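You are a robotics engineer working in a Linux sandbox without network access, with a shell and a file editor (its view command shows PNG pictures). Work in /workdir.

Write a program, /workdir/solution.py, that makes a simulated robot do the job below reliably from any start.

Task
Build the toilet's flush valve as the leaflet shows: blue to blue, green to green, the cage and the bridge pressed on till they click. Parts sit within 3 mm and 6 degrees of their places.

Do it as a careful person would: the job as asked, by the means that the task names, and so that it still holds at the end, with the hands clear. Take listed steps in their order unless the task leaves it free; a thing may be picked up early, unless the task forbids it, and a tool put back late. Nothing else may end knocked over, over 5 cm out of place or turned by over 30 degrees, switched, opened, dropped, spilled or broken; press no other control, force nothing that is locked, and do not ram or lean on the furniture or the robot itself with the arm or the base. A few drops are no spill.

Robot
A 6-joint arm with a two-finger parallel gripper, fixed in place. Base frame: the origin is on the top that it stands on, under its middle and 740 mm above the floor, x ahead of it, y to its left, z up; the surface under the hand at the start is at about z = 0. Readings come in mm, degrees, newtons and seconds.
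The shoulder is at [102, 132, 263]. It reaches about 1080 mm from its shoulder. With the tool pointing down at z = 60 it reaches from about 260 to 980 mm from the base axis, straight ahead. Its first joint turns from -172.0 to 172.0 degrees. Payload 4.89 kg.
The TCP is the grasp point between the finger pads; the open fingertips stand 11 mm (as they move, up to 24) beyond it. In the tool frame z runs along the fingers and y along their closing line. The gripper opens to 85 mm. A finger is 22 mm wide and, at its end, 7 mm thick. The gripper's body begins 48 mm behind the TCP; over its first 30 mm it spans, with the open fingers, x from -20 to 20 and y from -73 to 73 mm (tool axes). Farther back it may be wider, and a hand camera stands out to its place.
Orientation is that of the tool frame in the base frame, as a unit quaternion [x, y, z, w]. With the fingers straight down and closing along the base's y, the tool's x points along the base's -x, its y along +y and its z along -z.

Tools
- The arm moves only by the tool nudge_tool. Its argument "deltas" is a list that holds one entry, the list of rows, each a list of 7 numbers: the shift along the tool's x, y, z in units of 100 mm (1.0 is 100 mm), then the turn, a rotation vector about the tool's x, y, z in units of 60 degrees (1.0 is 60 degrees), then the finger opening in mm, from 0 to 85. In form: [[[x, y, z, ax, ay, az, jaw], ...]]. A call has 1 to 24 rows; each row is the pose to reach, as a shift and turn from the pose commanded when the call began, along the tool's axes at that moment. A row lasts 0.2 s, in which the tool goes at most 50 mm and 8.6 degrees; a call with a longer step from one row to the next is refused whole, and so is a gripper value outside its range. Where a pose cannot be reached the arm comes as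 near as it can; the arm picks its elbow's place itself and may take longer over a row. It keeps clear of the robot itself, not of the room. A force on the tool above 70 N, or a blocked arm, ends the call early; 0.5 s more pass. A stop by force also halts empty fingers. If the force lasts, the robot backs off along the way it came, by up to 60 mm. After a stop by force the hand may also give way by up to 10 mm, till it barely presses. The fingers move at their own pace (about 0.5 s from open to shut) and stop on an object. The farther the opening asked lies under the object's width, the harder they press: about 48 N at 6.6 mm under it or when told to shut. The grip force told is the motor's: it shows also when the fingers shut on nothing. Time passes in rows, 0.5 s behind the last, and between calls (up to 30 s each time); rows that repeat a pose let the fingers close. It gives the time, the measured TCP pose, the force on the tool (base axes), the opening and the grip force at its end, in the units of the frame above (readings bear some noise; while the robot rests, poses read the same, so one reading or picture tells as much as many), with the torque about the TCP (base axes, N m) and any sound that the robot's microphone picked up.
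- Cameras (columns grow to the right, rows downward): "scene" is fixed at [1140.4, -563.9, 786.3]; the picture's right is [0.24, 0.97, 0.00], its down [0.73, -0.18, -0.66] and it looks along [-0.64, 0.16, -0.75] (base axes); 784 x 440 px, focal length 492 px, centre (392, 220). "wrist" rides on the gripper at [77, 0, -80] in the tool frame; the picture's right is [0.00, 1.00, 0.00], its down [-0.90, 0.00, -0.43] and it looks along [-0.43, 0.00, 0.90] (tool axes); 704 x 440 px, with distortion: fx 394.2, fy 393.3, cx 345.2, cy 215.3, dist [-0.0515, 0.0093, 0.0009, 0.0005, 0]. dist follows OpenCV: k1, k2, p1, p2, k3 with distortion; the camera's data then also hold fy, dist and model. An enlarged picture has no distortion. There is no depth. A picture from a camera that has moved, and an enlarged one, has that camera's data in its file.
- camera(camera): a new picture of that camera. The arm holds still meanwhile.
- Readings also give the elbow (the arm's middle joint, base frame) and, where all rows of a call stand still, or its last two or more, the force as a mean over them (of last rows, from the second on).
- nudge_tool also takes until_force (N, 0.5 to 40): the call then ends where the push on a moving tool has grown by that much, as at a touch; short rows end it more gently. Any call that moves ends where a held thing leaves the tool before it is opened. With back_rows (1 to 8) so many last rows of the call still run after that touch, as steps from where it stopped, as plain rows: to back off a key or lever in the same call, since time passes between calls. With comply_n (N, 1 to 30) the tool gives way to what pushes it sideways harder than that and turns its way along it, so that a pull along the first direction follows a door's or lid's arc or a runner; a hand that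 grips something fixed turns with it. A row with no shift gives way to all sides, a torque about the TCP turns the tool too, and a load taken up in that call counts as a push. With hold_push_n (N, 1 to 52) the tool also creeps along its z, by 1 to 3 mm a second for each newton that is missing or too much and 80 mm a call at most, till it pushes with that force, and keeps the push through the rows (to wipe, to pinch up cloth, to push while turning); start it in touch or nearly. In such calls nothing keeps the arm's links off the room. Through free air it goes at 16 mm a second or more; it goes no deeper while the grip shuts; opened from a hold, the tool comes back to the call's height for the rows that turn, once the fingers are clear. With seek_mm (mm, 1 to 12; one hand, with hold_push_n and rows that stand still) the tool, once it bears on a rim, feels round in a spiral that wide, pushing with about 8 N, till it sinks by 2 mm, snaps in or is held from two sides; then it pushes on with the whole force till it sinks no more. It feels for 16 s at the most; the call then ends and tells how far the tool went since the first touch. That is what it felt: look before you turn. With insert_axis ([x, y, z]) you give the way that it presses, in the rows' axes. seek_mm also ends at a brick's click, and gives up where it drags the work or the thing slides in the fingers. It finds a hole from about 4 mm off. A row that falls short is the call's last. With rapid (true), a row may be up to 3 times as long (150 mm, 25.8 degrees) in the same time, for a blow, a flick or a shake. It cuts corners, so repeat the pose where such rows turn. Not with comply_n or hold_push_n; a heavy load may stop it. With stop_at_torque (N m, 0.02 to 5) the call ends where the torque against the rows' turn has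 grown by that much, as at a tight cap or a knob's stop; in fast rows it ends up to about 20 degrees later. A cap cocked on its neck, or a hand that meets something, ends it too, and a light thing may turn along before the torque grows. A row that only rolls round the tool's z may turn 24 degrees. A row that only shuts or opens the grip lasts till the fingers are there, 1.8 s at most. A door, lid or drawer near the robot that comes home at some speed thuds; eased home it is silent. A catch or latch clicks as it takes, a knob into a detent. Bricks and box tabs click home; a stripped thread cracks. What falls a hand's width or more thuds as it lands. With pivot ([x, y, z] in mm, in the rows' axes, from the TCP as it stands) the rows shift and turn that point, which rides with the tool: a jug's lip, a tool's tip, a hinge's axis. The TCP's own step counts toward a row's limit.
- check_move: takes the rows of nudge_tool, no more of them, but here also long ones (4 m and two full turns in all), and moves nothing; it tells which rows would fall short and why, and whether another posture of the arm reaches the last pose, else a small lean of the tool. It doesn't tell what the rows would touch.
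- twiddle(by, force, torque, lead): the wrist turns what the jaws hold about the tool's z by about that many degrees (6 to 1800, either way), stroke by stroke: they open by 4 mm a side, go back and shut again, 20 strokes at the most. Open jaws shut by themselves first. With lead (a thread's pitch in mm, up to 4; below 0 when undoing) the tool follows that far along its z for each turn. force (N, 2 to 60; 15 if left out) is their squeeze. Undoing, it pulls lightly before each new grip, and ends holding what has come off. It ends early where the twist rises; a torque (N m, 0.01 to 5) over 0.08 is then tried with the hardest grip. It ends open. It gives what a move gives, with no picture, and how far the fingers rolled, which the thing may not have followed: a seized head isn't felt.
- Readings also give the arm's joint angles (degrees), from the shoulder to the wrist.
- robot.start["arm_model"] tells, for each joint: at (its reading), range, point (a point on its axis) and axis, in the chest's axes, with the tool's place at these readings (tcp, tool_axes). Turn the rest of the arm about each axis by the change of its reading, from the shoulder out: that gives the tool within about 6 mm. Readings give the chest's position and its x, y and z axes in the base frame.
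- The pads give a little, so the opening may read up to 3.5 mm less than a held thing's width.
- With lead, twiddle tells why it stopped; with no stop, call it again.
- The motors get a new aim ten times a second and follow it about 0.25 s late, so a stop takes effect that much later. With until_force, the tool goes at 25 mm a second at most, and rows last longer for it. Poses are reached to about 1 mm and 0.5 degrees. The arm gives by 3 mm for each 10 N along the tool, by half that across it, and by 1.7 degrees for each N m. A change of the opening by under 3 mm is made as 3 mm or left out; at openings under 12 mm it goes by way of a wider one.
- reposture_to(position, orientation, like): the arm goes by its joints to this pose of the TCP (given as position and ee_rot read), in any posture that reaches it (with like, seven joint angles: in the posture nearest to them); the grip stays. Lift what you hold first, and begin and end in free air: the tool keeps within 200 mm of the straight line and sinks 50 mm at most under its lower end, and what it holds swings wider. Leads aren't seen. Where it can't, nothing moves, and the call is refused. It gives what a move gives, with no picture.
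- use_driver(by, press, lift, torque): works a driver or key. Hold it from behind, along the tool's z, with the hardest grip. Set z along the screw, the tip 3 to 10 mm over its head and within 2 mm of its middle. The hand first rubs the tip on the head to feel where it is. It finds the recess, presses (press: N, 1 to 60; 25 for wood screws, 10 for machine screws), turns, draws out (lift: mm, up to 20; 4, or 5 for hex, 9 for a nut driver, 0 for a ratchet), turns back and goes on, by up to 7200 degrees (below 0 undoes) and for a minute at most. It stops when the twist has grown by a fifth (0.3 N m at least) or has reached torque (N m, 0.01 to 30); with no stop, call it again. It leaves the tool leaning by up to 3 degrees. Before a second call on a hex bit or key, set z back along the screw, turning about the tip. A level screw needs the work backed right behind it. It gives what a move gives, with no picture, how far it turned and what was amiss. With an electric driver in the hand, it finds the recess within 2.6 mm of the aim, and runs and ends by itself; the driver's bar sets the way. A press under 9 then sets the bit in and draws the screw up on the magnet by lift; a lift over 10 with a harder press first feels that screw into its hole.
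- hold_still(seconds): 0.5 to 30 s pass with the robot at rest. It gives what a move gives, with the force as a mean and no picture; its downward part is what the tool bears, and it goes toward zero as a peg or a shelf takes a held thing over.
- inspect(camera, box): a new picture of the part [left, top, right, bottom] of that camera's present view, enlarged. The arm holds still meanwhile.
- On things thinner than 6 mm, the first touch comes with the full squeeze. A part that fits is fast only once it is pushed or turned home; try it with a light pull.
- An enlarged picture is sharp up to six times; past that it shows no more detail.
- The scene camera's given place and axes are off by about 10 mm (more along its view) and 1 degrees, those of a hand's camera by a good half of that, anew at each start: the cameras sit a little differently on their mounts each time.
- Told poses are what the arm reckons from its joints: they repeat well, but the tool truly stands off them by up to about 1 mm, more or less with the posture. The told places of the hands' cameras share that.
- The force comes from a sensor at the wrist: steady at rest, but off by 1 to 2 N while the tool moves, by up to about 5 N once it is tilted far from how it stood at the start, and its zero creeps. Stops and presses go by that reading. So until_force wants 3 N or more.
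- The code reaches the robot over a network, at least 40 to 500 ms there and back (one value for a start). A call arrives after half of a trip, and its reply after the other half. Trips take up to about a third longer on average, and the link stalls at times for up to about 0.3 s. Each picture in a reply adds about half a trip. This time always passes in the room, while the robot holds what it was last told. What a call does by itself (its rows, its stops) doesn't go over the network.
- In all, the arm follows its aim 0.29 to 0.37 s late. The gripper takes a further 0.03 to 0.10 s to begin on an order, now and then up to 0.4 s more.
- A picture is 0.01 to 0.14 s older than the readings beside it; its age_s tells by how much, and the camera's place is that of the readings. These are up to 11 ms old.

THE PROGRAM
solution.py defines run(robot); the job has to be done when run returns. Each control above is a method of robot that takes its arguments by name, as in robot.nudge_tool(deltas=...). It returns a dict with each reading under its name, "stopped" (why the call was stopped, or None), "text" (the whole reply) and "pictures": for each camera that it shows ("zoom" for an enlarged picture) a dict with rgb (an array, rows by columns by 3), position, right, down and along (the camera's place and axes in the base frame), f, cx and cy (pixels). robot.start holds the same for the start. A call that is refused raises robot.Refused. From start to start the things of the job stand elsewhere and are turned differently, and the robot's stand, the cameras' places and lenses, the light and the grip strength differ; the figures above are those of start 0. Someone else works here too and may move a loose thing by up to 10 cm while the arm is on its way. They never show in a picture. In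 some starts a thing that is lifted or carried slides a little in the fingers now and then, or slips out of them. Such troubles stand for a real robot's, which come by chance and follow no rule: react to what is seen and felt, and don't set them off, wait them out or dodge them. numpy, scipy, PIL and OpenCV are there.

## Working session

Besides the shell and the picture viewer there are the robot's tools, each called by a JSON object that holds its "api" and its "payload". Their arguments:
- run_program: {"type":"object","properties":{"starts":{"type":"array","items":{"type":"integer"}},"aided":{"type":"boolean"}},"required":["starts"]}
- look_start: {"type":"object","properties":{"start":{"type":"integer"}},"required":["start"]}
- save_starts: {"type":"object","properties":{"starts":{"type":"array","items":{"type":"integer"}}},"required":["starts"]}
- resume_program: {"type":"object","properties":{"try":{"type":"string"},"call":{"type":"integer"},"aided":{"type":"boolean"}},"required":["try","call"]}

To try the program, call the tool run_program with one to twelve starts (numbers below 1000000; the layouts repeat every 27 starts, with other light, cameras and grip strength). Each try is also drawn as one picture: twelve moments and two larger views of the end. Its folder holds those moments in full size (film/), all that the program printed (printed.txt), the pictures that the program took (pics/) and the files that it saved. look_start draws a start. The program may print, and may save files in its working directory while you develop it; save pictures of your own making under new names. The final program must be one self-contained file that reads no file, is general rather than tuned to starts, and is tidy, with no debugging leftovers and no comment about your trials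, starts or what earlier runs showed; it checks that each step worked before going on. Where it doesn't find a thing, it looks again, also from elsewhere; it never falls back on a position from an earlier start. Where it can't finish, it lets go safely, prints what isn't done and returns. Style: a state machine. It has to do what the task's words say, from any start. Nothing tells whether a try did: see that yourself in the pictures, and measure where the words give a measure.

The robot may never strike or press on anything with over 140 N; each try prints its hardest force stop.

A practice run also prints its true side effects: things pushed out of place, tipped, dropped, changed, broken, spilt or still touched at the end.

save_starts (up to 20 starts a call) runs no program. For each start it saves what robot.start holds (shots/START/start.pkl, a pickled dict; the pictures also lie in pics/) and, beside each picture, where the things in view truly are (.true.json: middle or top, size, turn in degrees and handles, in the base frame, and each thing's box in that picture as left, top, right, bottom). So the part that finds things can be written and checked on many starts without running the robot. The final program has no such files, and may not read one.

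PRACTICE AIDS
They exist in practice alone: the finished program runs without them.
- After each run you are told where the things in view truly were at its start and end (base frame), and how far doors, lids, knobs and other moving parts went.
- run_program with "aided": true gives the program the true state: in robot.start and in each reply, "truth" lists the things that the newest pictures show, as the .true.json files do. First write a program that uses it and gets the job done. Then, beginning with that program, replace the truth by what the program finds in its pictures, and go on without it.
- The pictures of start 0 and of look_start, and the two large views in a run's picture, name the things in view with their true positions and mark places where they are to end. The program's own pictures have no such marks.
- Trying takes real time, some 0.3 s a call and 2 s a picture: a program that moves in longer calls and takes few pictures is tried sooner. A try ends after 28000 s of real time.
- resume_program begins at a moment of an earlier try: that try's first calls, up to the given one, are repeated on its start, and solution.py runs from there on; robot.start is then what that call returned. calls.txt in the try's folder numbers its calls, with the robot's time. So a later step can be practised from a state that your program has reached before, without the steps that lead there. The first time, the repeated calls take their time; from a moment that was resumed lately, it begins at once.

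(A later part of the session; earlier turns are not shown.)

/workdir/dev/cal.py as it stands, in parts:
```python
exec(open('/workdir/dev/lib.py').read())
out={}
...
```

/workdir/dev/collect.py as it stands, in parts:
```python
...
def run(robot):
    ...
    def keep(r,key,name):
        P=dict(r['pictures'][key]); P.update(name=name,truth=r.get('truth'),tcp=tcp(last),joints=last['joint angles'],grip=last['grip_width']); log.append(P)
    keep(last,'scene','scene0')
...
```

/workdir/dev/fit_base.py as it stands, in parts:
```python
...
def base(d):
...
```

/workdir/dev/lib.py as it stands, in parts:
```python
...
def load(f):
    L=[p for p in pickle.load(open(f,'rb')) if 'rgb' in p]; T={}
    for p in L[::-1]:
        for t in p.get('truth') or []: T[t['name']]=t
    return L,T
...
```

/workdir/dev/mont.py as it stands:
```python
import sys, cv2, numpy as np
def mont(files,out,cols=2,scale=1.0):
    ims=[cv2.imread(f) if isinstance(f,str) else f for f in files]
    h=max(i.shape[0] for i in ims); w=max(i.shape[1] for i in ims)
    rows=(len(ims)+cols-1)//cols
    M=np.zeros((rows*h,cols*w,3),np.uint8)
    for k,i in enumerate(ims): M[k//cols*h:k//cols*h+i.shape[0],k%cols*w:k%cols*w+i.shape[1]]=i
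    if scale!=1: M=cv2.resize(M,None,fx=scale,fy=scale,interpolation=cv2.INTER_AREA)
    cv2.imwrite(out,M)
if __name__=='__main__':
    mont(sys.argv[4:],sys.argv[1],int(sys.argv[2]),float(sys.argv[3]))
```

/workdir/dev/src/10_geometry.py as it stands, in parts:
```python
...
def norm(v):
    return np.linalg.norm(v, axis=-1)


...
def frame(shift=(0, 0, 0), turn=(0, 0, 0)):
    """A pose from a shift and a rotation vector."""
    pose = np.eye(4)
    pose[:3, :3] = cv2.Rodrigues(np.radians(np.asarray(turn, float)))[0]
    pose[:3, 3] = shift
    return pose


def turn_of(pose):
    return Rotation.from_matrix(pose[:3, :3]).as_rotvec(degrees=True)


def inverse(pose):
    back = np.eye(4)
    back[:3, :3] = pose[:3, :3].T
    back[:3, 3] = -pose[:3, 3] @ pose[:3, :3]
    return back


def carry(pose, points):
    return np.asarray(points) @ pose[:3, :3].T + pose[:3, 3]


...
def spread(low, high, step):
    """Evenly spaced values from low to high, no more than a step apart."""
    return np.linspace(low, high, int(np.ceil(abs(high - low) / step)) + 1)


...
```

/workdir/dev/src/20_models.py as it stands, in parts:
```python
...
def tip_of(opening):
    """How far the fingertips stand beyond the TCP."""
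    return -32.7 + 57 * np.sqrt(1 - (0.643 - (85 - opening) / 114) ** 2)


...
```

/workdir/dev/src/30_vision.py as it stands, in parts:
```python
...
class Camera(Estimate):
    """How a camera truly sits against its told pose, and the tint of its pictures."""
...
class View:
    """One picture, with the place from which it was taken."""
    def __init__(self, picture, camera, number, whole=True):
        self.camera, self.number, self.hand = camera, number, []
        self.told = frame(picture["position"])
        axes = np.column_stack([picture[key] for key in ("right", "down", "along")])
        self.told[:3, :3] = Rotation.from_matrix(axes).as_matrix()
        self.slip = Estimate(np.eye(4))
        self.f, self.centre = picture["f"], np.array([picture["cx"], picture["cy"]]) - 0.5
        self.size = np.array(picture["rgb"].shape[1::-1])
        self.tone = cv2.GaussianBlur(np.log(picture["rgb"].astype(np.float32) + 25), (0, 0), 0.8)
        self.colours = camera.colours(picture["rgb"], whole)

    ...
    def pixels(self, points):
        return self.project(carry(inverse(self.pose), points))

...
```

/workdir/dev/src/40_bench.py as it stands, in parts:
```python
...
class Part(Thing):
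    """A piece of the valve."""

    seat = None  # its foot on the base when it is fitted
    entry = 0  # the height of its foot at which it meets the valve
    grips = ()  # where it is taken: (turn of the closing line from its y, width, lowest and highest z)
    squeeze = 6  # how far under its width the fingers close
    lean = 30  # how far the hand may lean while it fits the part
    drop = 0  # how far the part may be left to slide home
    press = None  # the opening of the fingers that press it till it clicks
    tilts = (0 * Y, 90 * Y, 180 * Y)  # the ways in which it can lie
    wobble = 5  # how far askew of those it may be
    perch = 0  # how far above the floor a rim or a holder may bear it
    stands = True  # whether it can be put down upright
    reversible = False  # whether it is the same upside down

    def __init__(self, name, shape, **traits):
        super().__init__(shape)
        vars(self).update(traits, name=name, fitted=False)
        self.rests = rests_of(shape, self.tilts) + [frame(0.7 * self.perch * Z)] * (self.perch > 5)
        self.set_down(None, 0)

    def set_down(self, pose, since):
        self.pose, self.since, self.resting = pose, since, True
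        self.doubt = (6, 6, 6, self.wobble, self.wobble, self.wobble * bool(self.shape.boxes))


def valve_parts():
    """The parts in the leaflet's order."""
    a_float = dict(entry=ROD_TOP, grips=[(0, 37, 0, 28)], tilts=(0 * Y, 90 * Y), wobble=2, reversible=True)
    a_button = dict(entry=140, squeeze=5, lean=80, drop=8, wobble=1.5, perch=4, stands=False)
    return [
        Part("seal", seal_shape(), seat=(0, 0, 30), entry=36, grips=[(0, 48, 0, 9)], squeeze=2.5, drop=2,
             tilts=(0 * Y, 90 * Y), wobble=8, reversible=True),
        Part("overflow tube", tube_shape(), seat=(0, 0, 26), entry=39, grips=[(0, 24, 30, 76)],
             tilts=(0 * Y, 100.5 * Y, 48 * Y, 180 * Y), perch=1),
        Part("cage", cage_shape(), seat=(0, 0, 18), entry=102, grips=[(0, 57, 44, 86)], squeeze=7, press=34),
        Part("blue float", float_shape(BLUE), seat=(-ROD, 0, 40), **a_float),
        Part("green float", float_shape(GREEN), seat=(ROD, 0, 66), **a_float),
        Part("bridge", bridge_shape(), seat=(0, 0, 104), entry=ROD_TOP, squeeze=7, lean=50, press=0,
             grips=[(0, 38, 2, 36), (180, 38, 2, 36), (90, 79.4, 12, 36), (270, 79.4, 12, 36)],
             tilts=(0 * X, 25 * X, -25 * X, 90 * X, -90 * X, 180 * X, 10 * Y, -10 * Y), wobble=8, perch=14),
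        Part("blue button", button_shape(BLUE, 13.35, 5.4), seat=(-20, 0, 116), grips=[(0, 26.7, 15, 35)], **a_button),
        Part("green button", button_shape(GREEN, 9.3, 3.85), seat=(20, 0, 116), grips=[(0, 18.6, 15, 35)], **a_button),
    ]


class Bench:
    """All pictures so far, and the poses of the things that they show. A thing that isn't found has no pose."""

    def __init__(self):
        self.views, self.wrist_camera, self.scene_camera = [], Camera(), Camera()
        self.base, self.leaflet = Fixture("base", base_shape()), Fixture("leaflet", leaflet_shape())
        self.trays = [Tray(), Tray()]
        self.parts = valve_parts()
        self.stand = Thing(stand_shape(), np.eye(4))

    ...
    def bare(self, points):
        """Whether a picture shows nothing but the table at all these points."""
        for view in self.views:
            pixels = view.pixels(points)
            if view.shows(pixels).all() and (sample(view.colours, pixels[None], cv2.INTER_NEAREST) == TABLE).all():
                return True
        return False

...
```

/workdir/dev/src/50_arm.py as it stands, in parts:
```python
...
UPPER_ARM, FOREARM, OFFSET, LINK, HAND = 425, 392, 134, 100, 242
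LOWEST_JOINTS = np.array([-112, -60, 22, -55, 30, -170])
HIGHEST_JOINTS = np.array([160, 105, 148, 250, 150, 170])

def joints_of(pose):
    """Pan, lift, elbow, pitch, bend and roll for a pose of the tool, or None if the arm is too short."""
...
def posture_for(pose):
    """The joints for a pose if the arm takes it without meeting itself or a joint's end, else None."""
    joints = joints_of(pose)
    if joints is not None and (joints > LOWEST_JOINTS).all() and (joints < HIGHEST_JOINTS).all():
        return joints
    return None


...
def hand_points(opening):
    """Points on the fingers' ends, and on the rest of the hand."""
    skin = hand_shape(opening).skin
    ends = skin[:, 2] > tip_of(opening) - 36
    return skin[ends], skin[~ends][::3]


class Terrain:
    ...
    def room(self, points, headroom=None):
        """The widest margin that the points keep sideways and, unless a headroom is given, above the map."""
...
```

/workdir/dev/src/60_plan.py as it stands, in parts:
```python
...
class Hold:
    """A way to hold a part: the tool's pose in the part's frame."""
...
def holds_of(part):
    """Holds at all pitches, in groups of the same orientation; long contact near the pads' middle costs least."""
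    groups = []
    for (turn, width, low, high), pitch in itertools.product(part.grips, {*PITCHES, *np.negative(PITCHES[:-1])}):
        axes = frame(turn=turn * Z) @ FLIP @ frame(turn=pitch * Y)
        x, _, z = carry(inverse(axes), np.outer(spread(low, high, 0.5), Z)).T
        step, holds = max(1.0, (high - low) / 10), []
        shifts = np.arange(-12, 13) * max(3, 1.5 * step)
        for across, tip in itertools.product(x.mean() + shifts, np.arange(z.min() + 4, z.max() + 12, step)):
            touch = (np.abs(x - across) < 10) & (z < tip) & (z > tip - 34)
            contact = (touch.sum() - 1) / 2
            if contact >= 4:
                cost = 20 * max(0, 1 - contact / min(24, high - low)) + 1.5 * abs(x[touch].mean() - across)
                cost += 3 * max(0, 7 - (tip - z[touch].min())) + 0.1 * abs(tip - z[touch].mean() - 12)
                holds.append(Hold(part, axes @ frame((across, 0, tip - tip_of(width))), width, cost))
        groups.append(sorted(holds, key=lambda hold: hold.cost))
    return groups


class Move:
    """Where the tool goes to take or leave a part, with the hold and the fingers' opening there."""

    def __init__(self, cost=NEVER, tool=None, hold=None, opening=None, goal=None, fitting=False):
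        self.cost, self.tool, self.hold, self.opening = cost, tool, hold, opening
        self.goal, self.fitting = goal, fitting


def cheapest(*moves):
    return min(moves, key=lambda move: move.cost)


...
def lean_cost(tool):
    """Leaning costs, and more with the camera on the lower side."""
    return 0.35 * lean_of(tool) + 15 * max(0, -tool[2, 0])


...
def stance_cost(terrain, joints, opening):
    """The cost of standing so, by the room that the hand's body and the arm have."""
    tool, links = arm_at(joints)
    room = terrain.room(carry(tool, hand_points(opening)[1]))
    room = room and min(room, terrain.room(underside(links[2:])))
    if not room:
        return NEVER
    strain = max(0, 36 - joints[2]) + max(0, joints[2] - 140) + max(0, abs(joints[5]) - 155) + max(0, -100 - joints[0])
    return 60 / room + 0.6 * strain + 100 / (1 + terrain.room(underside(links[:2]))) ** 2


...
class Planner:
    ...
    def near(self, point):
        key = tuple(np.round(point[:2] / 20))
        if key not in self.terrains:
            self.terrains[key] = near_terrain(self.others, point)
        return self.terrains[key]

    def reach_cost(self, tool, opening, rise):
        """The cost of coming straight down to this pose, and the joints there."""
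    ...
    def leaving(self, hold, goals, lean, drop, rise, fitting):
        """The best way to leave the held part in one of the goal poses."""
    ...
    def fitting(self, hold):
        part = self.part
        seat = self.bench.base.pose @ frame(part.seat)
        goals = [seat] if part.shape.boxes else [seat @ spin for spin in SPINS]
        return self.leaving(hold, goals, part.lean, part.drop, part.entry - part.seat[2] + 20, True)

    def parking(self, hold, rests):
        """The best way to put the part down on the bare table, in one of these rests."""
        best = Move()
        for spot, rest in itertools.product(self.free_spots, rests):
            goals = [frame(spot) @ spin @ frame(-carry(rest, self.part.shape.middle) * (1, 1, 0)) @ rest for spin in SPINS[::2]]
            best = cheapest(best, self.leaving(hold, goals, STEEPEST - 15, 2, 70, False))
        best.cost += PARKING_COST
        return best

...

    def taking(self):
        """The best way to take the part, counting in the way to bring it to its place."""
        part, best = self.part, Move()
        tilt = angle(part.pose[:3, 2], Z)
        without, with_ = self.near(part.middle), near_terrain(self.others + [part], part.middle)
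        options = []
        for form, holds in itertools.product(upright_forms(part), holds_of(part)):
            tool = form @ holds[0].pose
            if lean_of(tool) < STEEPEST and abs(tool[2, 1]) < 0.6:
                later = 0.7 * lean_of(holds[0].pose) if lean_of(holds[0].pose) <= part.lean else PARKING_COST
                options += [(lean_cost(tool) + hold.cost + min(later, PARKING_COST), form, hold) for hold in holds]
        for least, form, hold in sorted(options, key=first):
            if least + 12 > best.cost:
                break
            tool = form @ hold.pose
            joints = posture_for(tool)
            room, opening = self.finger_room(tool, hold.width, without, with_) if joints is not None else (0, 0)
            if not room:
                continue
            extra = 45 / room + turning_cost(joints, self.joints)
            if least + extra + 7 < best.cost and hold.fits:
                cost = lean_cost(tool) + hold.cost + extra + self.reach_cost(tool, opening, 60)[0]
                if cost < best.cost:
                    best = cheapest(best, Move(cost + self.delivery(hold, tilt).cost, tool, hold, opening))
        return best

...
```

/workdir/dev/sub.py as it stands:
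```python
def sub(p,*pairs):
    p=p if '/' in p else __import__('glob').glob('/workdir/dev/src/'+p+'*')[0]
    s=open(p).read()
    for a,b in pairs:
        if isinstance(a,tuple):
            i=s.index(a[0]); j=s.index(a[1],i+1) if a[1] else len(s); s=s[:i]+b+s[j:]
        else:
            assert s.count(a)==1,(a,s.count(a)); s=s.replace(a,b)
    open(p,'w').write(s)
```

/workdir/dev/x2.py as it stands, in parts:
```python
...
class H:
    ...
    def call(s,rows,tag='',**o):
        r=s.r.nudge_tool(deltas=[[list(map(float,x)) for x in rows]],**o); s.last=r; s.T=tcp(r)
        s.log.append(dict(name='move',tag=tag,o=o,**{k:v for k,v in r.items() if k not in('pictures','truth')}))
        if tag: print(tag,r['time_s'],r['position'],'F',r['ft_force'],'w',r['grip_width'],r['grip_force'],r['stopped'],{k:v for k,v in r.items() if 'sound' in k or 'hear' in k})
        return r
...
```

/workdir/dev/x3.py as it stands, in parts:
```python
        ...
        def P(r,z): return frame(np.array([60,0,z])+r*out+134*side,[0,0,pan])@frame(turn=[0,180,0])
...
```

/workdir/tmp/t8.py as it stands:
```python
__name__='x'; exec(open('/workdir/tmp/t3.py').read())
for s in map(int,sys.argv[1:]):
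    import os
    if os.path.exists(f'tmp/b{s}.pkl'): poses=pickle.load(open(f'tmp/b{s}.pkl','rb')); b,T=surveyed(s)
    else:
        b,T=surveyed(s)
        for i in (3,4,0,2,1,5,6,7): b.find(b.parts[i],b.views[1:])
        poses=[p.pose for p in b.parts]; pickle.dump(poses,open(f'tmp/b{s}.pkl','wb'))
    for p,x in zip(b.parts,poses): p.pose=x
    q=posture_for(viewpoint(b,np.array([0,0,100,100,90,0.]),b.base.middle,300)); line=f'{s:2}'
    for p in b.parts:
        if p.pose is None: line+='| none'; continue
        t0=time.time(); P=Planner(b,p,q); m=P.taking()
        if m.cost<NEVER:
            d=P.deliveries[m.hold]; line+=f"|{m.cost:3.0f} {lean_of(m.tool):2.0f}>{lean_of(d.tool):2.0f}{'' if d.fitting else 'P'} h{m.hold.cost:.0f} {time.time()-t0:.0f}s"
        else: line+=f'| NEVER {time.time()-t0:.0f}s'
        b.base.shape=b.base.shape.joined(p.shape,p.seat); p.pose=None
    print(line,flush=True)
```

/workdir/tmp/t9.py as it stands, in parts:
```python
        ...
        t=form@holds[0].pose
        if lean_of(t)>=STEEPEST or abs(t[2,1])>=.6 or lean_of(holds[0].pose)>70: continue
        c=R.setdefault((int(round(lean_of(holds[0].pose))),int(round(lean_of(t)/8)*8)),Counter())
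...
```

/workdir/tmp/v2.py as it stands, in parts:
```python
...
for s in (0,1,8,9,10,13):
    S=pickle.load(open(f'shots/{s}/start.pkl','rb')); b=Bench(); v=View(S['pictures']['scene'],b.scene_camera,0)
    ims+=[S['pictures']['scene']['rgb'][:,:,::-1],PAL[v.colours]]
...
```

```bash
cd /workdir; python3 - <<'E'
exec(open('/workdir/dev/sub.py').read())
sub('50',('[-112, -60, 22, -55, 30, -170]','[-112, -45, 22, -55, 30, -170]'),('105, 148, 250','105, 156, 262'),
('''    if joints is not None and (joints > LOWEST_JOINTS).all() and (joints < HIGHEST_JOINTS).all():
        return joints
    return None''','''    if joints is None or norm((pose[:3, 3] - SHOULDER)[:2]) < 240:
        return None
    return joints if (joints > LOWEST_JOINTS).all() and (joints < HIGHEST_JOINTS).all() else None'''))
sub('40',('(turn of the closing line from its y, width, lowest and highest z)','(turn of the closing line from its y, width, lowest z, highest z, half breadth)'),
('(0, 37, 0, 28)','(0, 37, 0, 28, 0)'),('(0, 48, 0, 9)','(0, 48, 0, 9, 0)'),('(0, 24, 30, 76)','(0, 24, 30, 76, 0)'),('(0, 57, 44, 86)','(0, 57, 44, 86, 0)'),
('[(0, 38, 2, 36), (180, 38, 2, 36), (90, 79.4, 12, 36), (270, 79.4, 12, 36)]','[(0, 38, 2, 36, 0), (180, 38, 2, 36, 0), (90, 79.4, 12, 36, 17), (270, 79.4, 12, 36, 17)]'),
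('26.7, 15, 35)','26.7, 15, 35, 0)'),('18.6, 15, 35)','18.6, 15, 35, 0)'),('(0 * X, 25 * X, -25 * X, 90 * X, -90 * X, 180 * X,','(0 * X, 90 * X, -90 * X, 180 * X, 25 * X, -25 * X,'))
sub('60',(('    for (turn, width, low, high), pitch','class Move'),'''    for (turn, width, low, high, half), pitch in itertools.product(part.grips, {*PITCHES, *np.negative(PITCHES[:-1])}):
        zone = np.array([(x, 0, z) for x in spread(-half, half, 2) for z in spread(low, high, 0.5)])
        axes = FLIP @ frame(turn=pitch * Y)
        x, _, z = carry(inverse(axes), zone).T
        step, holds = max(1.0, (high - low) / 10), []
        shifts = np.arange(-12, 13) * max(3, 1.5 * step)
        for across, tip in itertools.product(x.mean() + shifts, np.arange(z.min() + 4, z.max() + 12, step)):
            touch = (np.abs(x - across) < 10) & (z < tip) & (z > tip - 34)
            contact = np.hypot(np.ptp(x[touch]), np.ptp(z[touch])) if touch.any() else 0
            if contact >= 4:
                cost = 20 * max(0, 1 - contact / min(24, high - low)) + 1.5 * abs(x[touch].mean() - across)
                cost += 3 * max(0, 7 - (tip - z[touch].min())) + 0.1 * abs(tip - z[touch].mean() - 12)
                cost += 0.3 * abs(zone[touch, 0].mean())
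                pose = frame(turn=turn * Z) @ axes @ frame((across, 0, tip - tip_of(width)))
                holds.append(Hold(part, pose, width, cost))
        groups.append(sorted(holds, key=lambda hold: hold.cost))
    return groups


'''),('joints[2] - 140','joints[2] - 146'),
(('    def parking(','    def taking'),'''    def parking(self, hold, rest, cost):
        """The best way to put the part down on the bare table in this rest."""
        centred = frame(-carry(rest, self.part.shape.middle) * (1, 1, 0)) @ rest
        goals = [frame(spot) @ spin @ centred for spot in self.free_spots for spin in SPINS[::2]]
        best = self.leaving(hold, goals, 91, 2, 70, False)
        best.cost += cost
        return best

    @cached_property
    def free_spots(self):
        """Places near the valve where the table is seen to be bare and the arm has its full freedom."""
        disc = np.array([carry(spin, r * X) for spin in SPINS for r in np.linspace(15, self.part.shape.radius + 20, 4)])
        spots = [carry(frame(SHOULDER * X, pan * Z), r * X) for pan in range(-84, 121, 4) for r in range(420, 720, 30)]
        chosen = []
        for spot in sorted(spots, key=lambda spot: norm(spot - self.bench.base.middle) + abs(norm(spot) - 580)):
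            if len(chosen) < 3 and all(norm(spot - other) > 110 for other in chosen):
                if self.wide.room(spot + disc + Z, 0.5) > 30 and self.bench.bare(spot + disc):
                    chosen.append(spot)
        return chosen

    def delivery(self, hold, tilt):
        """The best way on with the part in this hold: to its seat, else to the table to be taken better."""
        if hold not in self.deliveries:
            part, about = self.part, frame(turn=180 * Z)
            lying = PARKING_COST * (1 if tilt > 130 else 2.5)
            move = self.fitting(hold)
            for rest, cost in ((part.rests[0], PARKING_COST if part.stands else NEVER),
                               (part.rests[1], lying), (about @ part.rests[1] @ about, lying)):
                if move.cost > cost + 15:
                    move = cheapest(move, self.parking(hold, rest, cost))
            self.deliveries[hold] = move
        return self.deliveries[hold]

'''),
('''            tool = form @ hold.pose
            joints = posture_for(tool)
''','''            if hold in self.deliveries and lean_cost(form @ hold.pose) + hold.cost + self.deliveries[hold].cost + 7 > best.cost:
                continue
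            tool = form @ hold.pose
            joints = posture_for(tool)
'''))
E
cat > tmp/t8.sh <<'E'
(python3 tmp/t8.py 0 1 2 3 4 6 > tmp/a.txt 2>&1 & python3 tmp/t8.py 8 10 11 13 16 18 > tmp/b.txt 2>&1; wait); cat tmp/a.txt tmp/b.txt
E
sed -i "s/{'' if d.fitting else 'P'}/{'' if d.fitting else 'P' if d.goal[2,2]>.5 else 'L'}/" tmp/t8.py; sh tmp/t8.sh
```

```text
 0| 67  9> 8 h24 2s| 45 15>16 h3 1s| 18  0> 0 h0 1s| 35  1> 0 h11 3s| 24  0> 0 h0 1s| 38  7>16 h1 2s| 32  1> 0 h13 3s| 33  1> 0 h13 4s
 1| 32  2> 0 h6 1s| 22  1> 0 h0 1s| NEVER 6s| 35  2> 0 h11 2s| 25  2> 0 h0 1s| 16  1> 0 h0 2s| 32  4> 0 h13 1s| 31  0> 0 h13 3s
 2| 50  2> 0 h12 2s| 19  0> 0 h0 1s|106  1>90P h6 17s| 36  1> 0 h11 2s| 24  1> 0 h0 1s| 31  8> 8 h1 2s| 30  2> 0 h13 4s| 32  2> 0 h13 3s
 3| 37  2> 0 h6 1s| 20  4> 0 h0 1s| 18  0> 0 h0 1s| 37  0> 0 h13 2s| 22  0> 0 h0 1s| 66 16>16 h4 3s| 32  1> 0 h13 4s| 31  1> 0 h13 3s
 4|111 17>16P h20 3s| 36  8> 8 h1 1s|108  1>90P h6 11s| 34  2> 0 h11 2s| 26  1> 0 h0 1s| 21  1> 0 h0 1s| 31  2> 0 h13 3s| 33  3> 0 h13 4s
 6| 34  1> 0 h6 1s| 18  0> 0 h2 1s|107 11>80P h4 8s| 33  1> 0 h11 2s| 23  1> 0 h0 1s| NEVER 3s| 30  1> 0 h13 3s| 30  1> 0 h13 4s
 8| 32  2> 0 h6 1s| 30  8> 8 h1 1s| 17  1> 0 h0 1s| 33  1> 0 h11 2s| 25  1> 0 h0 1s| 22  1> 0 h0 2s| 32  3> 0 h13 5s| 32  2> 0 h13 4s
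10| 68  8> 8 h16 2s| 22  0> 0 h0 1s|109  1>90P h6 13s| 37  1> 0 h11 2s| 26  2> 0 h0 1s| 21  2> 0 h0 2s| 30  1> 0 h13 3s| 33  0> 0 h13 4s
11| 38  1> 0 h6 2s| 19  0> 0 h0 1s|110 67>24 h18 11s| 35  1> 0 h11 2s| 23  1> 0 h0 1s| 94 21>45 h4 3s| 30  1> 0 h13 3s| 32  1> 0 h13 4s
13|140  0> 0 h6 4s|109 25>24 h6 14s| 55 24>24 h7 5s| 37  2> 0 h11 3s| 26  1> 0 h0 1s| 27  1> 0 h3 2s|128 28>60L h12 7s| 32  2> 0 h13 4s
16| 42  2> 0 h6 2s| 22  0> 0 h0 1s|106 11>80P h4 12s| 37  4> 0 h11 3s| 24  1> 0 h0 1s|134 32>58P h3 19s| 29  1> 0 h13 4s| 32  2> 0 h13 3s
18| 40  2> 0 h6 2s| 19  3> 0 h2 1s|114 17>80P h4 12s| 33  1> 0 h11 2s| 24  0> 0 h0 1s| 24  8> 0 h0 2s| 43  7> 8 h16 6s| 31  1> 0 h13 4s
```

```bash
cd /workdir; python3 - <<'E'
exec(open('/workdir/dev/sub.py').read())
sub('40',('lean = 30  #','lean = 60  #'),('squeeze=2.5, drop=2,','squeeze=2.5, lean=35, drop=2,'),('squeeze=7, lean=50, press=0','squeeze=7, press=0'))
E
sed -i 's/lean_of(holds\[0\].pose)>70/lean_of(holds[0].pose)>125/; s/\[:14\])/[-22:])/' tmp/t9.py
cat >> tmp/t9.py <<'E'
    if i==0:
        m=P.taking(); h=m.hold; f=P.fitting(h); print(f.cost,h.pose.round(2))
        for spin in SPINS[::2]:
            t=b.base.pose@frame(p.seat)@spin@h.pose; F=np.vstack([hand_points(48)[0],hand_points(56)[0]]); print([P.near(t[:3,3]).room(carry(t,F)+k*Z,1.5) for k in(0,2)],carry(t,F)[:,2].min().round(1),P.reach_cost(t,56,26)[0],end='; ')
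    if s==1:
        v=b.views[0]; im=v.rgb[:,:,::-1].copy(); disc=np.array([carry(spin, r * X) for spin in SPINS for r in np.linspace(15, p.shape.radius + 20, 4)])
        for spot in [carry(frame(SHOULDER * X, pan * Z), r * X) for pan in range(-84, 121, 4) for r in range(420, 720, 30)]:
            cv2.circle(im,tuple(v.pixels(spot).astype(int)),2,(255*int(P.wide.room(spot + disc + Z, 0.5) > 30),0,255*b.bare(spot+disc)),-1)
        cv2.imwrite('tmp/v1.png',im)
E
(python3 tmp/t9.py 1:2 > tmp/a.txt 2>&1 & python3 tmp/t9.py 6:5 4:0 > tmp/b.txt 2>&1; wait); cut -c1-900 tmp/a.txt tmp/b.txt
```

```text
1 cage r 408 axis.out 0.5 spots []
   (16, 72){reach132, room94, fits8, lim545} (24, 64){reach166, room116, fits6} (24, 72){room136, reach8, lim548} (32, 56){reach164, room100} (32, 64){room152, reach11, lim513} (45, 48){reach220, room250} (58, 32){reach153, room90, OK33} (58, 40){room146, reach37, OK1} (70, 16){reach44, deliv40, room6} (70, 24){reach63, room60, deliv57} (70, 32){room130, reach28, deliv22} (80, 8){reach19, deliv45, room2} (80, 16){reach35, deliv73, room24} (80, 32){room82, reach19, deliv31} (90, 0){deliv34, reach2} (90, 16){deliv58, reach6, room8} (90, 32){reach3, deliv39, room30} (105, 16){deliv64, room12} (105, 24){deliv112, room40} (105, 32){room76, deliv36, lim232, reach8} (120, 32){deliv154, room80} (120, 40){room48, deliv30, lim278}
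6 bridge r 975 axis.out 0.98 spots []
   (16, 72){far480} (24, 64){far520} (32, 56){far592} (45, 48){far557} (58, 32){far556} (70, 16){far556} (80, 8){far502} (90, 0){far464} (105, 16){lim2178, far174, lim571, room71} (120, 32){lim5279, room210, fits9, deliv60}
4 seal r 961 axis.out -0.0 spots [[581.0, -232.0, 0.0], [559.0, -106.0, 0.0], [669.0, -324.0, 0.0]]
   (0, 0){far2688} (8, 8){far5042, lim2670} (16, 16){far3778, lim2510, room1192, OK34, lim5118, reach32} (24, 24){far3495, room1684, OK26, lim2233, reach38, lim5116} (32, 32){far3066, room1619, reach34, lim2421, lim5110, OK6} (45, 40){far618} (45, 48){room1684, reach25, lim2248, far2266, lim5103} (58, 56){far2520, room1245, reach15, lim2360, lim5180} (70, 72){lim4168, far2520, lim2248, room837, lim5252, reach7}
inf [[-0.96  0.   -0.28  2.81]
 [ 0.    1.    0.    0.  ]
 [ 0.28  0.   -0.96 25.19]
 [ 0.    0.    0.    1.  ]]
[9, 9] 31.6 inf; [6, 6] 31.6 inf; [3.2, 3.2] 31.6 inf; [6, 6] 31.6 inf; [6, 6] 31.6 inf; [6, 6] 31.6 inf; [9, 9] 31.6 inf; [6, 6] 31.6 inf; [6, 6] 31.6 inf; [6, 6] 31.6 inf; [3.2, 3.2] 31.6 inf; [9, 9] 31.6 inf; 
```

View /workdir/tmp/v1.png

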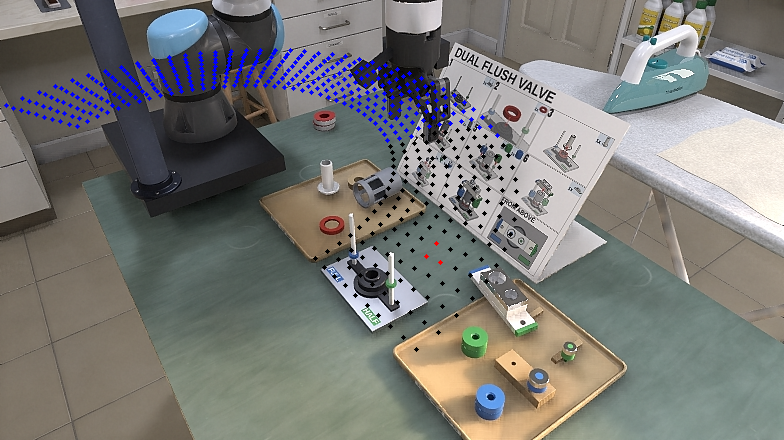

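```bash
cd /workdir; python3 - <<'E'
exec(open('/workdir/dev/sub.py').read())
sub('60',('range(-84, 121, 4) for r in range(420, 720, 30)','range(-96, 121, 3) for r in range(380, 780, 25)'),('len(chosen) < 3 and all(norm(spot - other) > 110','len(chosen) < 4 and all(norm(spot - other) > 100'),('spot + disc + Z, 0.5) > 30','spot + disc + Z, 0.5) > 8'))
E
sh tmp/t8.sh | cut -d'|' -f1,2,3,4,7,8
```

```text
 0| 67  9> 8 h24 3s| 45 15>16 h3 1s| 18  0> 0 h0 1s| 38  7>16 h1 2s| 32  1> 0 h13 4s
 1| 32  2> 0 h6 1s| 22  1> 0 h0 1s|114 32>58 h1 18s| 16  1> 0 h0 2s| 32  4> 0 h13 1s
 2| 50  2> 0 h12 2s| 19  0> 0 h0 1s| 93 34>58 h3 16s| 31  8> 8 h1 2s| 30  2> 0 h13 4s
 3| 37  2> 0 h6 2s| 20  4> 0 h0 0s| 18  0> 0 h0 1s| 66 16>16 h4 3s| 32  1> 0 h13 4s
 4|111 17>16P h20 4s| 36  8> 8 h1 1s|108  1>90P h6 14s| 21  1> 0 h0 2s| 31  2> 0 h13 4s
 6| 34  1> 0 h6 1s| 18  0> 0 h2 1s| 90 33>58 h3 14s|207 31>30L h11 6s| 30  1> 0 h13 3s
 8| 32  2> 0 h6 1s| 30  8> 8 h1 1s| 17  1> 0 h0 1s| 22  1> 0 h0 2s| 32  3> 0 h13 5s
10| 68  8> 8 h16 3s| 22  0> 0 h0 1s| 91 36>58 h3 16s| 21  2> 0 h0 2s| 30  1> 0 h13 4s
11| 38  1> 0 h6 2s| 19  0> 0 h0 1s|102 32>58 h3 17s| 94 21>45 h4 4s| 30  1> 0 h13 4s
13|140  0> 0 h6 4s| 86 45>45 h5 12s| 55 24>24 h7 8s| 27  1> 0 h3 2s|130 28>60L h12 8s
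16| 42  2> 0 h6 2s| 22  0> 0 h0 1s| 95 33>58 h3 15s|112 32>58 h4 35s| 29  1> 0 h13 4s
18| 40  2> 0 h6 2s| 19  3> 0 h2 1s|100 41>58 h3 14s| 24  8> 0 h0 2s| 43  7> 8 h16 6s
```

```bash
cd /workdir; python3 - <<'E'
exec(open('/workdir/dev/lib.py').read())
for s in range(0,20,3):
    S=pickle.load(open(f'shots/{s}/start.pkl','rb')); T=frame(S['position']); T[:3,:3]=Rotation.from_quat(S['ee_rot']).as_matrix(); P=S['pictures']['wrist']; v=View(P,Camera(),0); D=inverse(CAMERA)@inverse(T)@v.told
    print(s,D[:3,3],turn_of(D),P['rgb'].shape,S['pictures']['scene']['rgb'].shape,np.abs(np.delete(S['joint angles'],2)-joints_of(T)).max().round(2))
for p in pickle.load(open('runs/009_start7/log.pkl','rb'))+pickle.load(open('runs/010_start7/log.pkl','rb')):
    if p['name']=='move' and (p['stopped'] or 'grip' in p['tag'] or 'heard' in p): print(p['tag'],p['grip_width'],p['grip_force'],repr(p['stopped']),p.get('heard'))
E
```

```text
0 [-0.55  0.47  0.11] [ 0.03  0.06 -0.09] (440, 704, 3) (440, 784, 3) 0.08
3 [ 0.25 -0.34 -0.05] [0.06 0.02 0.12] (440, 704, 3) (440, 784, 3) 0.08
6 [0.46 0.13 0.45] [-0.12 -0.01 -0.  ] (440, 704, 3) (440, 784, 3) 0.11
9 [ 0.33 -0.07  0.07] [ 0.    0.02 -0.04] (440, 704, 3) (440, 784, 3) 0.1
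12 [-0.3   0.2   0.21] [-0.06  0.05  0.  ] (440, 704, 3) (440, 784, 3) 0.03
15 [0.3  0.16 0.3 ] [-0.02  0.06 -0.06] (440, 704, 3) (440, 784, 3) 0.04
18 [-0.3   0.07  0.48] [-0.02  0.02 -0.02] (440, 704, 3) (440, 784, 3) 0.05
valve seal grip 47.4 3.0 None None
 down 46.7 2.9 "stopped in row 5: the force on the tool changed by as much as was asked; the commanded pose now lies on the row's line, as far along as the tool got" None
overflow tube grip 24.0 40.0 None None
 down 23.7 31.8 "stopped in row 8: the force on the tool changed by as much as was asked; the commanded pose now lies on the row's line, as far along as the tool got" None
valve cage grip 57.0 50.4 None None
 down 57.0 50.3 "stopped in row 20: the force on the tool changed by as much as was asked; the commanded pose now lies on the row's line, as far along as the tool got" None
 push30 57.0 50.8 None snap
blue float grip 36.5 29.4 None None
green float grip 38.1 39.6 None None
 down 38.1 39.6 "stopped in row 16: the force on the tool changed by as much as was asked; the commanded pose now lies on the row's line, as far along as the tool got" None
button bridge grip 38.1 50.5 None None
 down 38.1 51.1 "stopped in row 5: the force on the tool changed by as much as was asked; the commanded pose now lies on the row's line, as far along as the tool got" None
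 seek 38.1 50.2 'stopped in row 3: it sank and bears again, or is held from two sides; the commanded pose is now the measured one' None
 touch 0.0 41.7 "stopped in row 5: the force on the tool changed by as much as was asked; the commanded pose now lies on the row's line, as far along as the tool got" None
 push25 0.0 41.8 None snap
large flush button grip 26.9 30.1 None None
 down 26.9 30.0 "stopped in row 9: the force on the tool changed by as much as was asked; the commanded pose now lies on the row's line, as far along as the tool got" None
 seek 26.9 30.0 'stopped in row 3: it sank and bears again, or is held from two sides; the commanded pose is now the measured one' None
 down2 26.9 30.2 "stopped in row 3: the force on the tool changed by as much as was asked; the commanded pose now lies on the row's line, as far along as the tool got" None
small flush button grip 18.9 30.3 None None
 down 18.2 29.6 "stopped in row 9: the force on the tool changed by as much as was asked; the commanded pose now lies on the row's line, as far along as the tool got" None
 seek 18.2 29.8 'stopped in row 3: it sank and bears again, or is held from two sides; the commanded pose is now the measured one' None
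 down2 18.2 29.6 "stopped in row 2: the force on the tool changed by as much as was asked; the commanded pose now lies on the row's line, as far along as the tool got" None
```

```bash
cd /workdir; ls -la dev dev/src tmp | head -120; wc -l dev/src/*
```

```text
dev:
total 96
drwxr-xr-x 3 agent agent 4096 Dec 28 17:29 .
drwxr-xr-x 8 agent agent 4096 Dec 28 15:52 ..
-rw-r--r-- 1 agent agent  922 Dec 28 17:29 cal.py
-rw-r--r-- 1 agent agent 9857 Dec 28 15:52 collect.py
-rw-r--r-- 1 agent agent 2792 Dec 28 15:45 fit_base.py
-rw-r--r-- 1 agent agent 1208 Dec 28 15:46 fit_base2.py
-rw-r--r-- 1 agent agent 3982 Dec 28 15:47 fit_parts.py
-rw-r--r-- 1 agent agent 2375 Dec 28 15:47 fitdim.py
-rw-r--r-- 1 agent agent 6335 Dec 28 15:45 geo.py
-rw-r--r-- 1 agent agent 1474 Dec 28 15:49 kin.py
-rw-r--r-- 1 agent agent  644 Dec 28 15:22 kin0.py
-rw-r--r-- 1 agent agent 3657 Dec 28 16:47 lib.py
-rw-r--r-- 1 agent agent  577 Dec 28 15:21 mont.py
drwxr-xr-x 2 agent agent 4096 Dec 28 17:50 src
-rw-r--r-- 1 agent agent  364 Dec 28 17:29 sub.py
-rw-r--r-- 1 agent agent 2679 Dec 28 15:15 x0.py
-rw-r--r-- 1 agent agent 6166 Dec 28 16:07 x1.py
-rw-r--r-- 1 agent agent 6558 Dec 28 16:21 x2.py
-rw-r--r-- 1 agent agent 1246 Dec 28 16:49 x3.py

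dev/src:
total 80
drwxr-xr-x 2 agent agent  4096 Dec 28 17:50 .
drwxr-xr-x 3 agent agent  4096 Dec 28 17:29 ..
-rw-r--r-- 1 agent agent  7739 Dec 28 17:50 10_geometry.py
-rw-r--r-- 1 agent agent  5008 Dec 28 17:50 20_models.py
-rw-r--r-- 1 agent agent 16637 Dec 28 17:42 30_vision.py
-rw-r--r-- 1 agent agent  9493 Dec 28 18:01 40_bench.py
-rw-r--r-- 1 agent agent  5118 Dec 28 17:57 50_arm.py
-rw-r--r-- 1 agent agent 12361 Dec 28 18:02 60_plan.py

tmp:
total 14616
drwxr-xr-x 2 agent agent    4096 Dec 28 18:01 .
drwxr-xr-x 8 agent agent    4096 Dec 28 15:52 ..
-rw-r--r-- 1 agent agent   99809 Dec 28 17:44 a.png
-rw-r--r-- 1 agent agent     815 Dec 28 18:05 a.txt
-rw-r--r-- 1 agent agent      87 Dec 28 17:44 b.png
-rw-r--r-- 1 agent agent     812 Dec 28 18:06 b.txt
-rw-r--r-- 1 agent agent    1402 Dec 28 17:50 b0.pkl
-rw-r--r-- 1 agent agent    1402 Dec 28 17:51 b1.pkl
-rw-r--r-- 1 agent agent    1402 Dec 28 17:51 b10.pkl
-rw-r--r-- 1 agent agent    1402 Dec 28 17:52 b11.pkl
-rw-r--r-- 1 agent agent    1402 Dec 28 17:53 b13.pkl
-rw-r--r-- 1 agent agent    1402 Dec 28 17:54 b16.pkl
-rw-r--r-- 1 agent agent    1402 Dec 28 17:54 b18.pkl
-rw-r--r-- 1 agent agent    1402 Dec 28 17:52 b2.pkl
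-rw-r--r-- 1 agent agent    1402 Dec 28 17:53 b3.pkl
-rw-r--r-- 1 agent agent    1402 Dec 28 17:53 b4.pkl
-rw-r--r-- 1 agent agent    1402 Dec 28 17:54 b6.pkl
-rw-r--r-- 1 agent agent    1402 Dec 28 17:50 b8.pkl
-rw-r--r-- 1 agent agent     993 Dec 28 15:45 base.pkl
-rw-r--r-- 1 agent agent    5930 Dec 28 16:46 cal.pkl
-rw-r--r-- 1 agent agent     955 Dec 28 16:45 cls.py
-rw-r--r-- 1 agent agent 3124333 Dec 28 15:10 leaf.png
-rw-r--r-- 1 agent agent     687 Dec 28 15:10 m.py
-rw-r--r-- 1 agent agent 2258976 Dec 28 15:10 scenes0.png
-rw-r--r-- 1 agent agent 2129438 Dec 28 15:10 scenes12.png
-rw-r--r-- 1 agent agent 2288090 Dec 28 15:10 scenes16.png
-rw-r--r-- 1 agent agent 2130272 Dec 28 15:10 scenes4.png
-rw-r--r-- 1 agent agent 2213350 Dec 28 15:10 scenes8.png
-rw-r--r-- 1 agent agent    1332 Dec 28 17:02 t1.py
-rw-r--r-- 1 agent agent     693 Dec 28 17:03 t2.py
-rw-r--r-- 1 agent agent    1403 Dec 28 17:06 t3.py
-rw-r--r-- 1 agent agent     513 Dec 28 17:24 t4.py
-rw-r--r-- 1 agent agent    1109 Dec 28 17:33 t5.py
-rw-r--r-- 1 agent agent     184 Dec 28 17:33 t5.sh
-rw-r--r-- 1 agent agent     569 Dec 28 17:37 t6.py
-rw-r--r-- 1 agent agent     905 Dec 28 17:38 t7.py
-rw-r--r-- 1 agent agent    1034 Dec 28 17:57 t8.py
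-rw-r--r-- 1 agent agent     134 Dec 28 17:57 t8.sh
-rw-r--r-- 1 agent agent    2280 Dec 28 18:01 t9.py
-rw-r--r-- 1 agent agent  562693 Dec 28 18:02 v1.png
-rw-r--r-- 1 agent agent     284 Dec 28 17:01 v1.py
-rw-r--r-- 1 agent agent     386 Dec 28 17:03 v2.py
  189 dev/src/10_geometry.py
  111 dev/src/20_models.py
  308 dev/src/30_vision.py
  187 dev/src/40_bench.py
  106 dev/src/50_arm.py
  242 dev/src/60_plan.py
 1143 total
```

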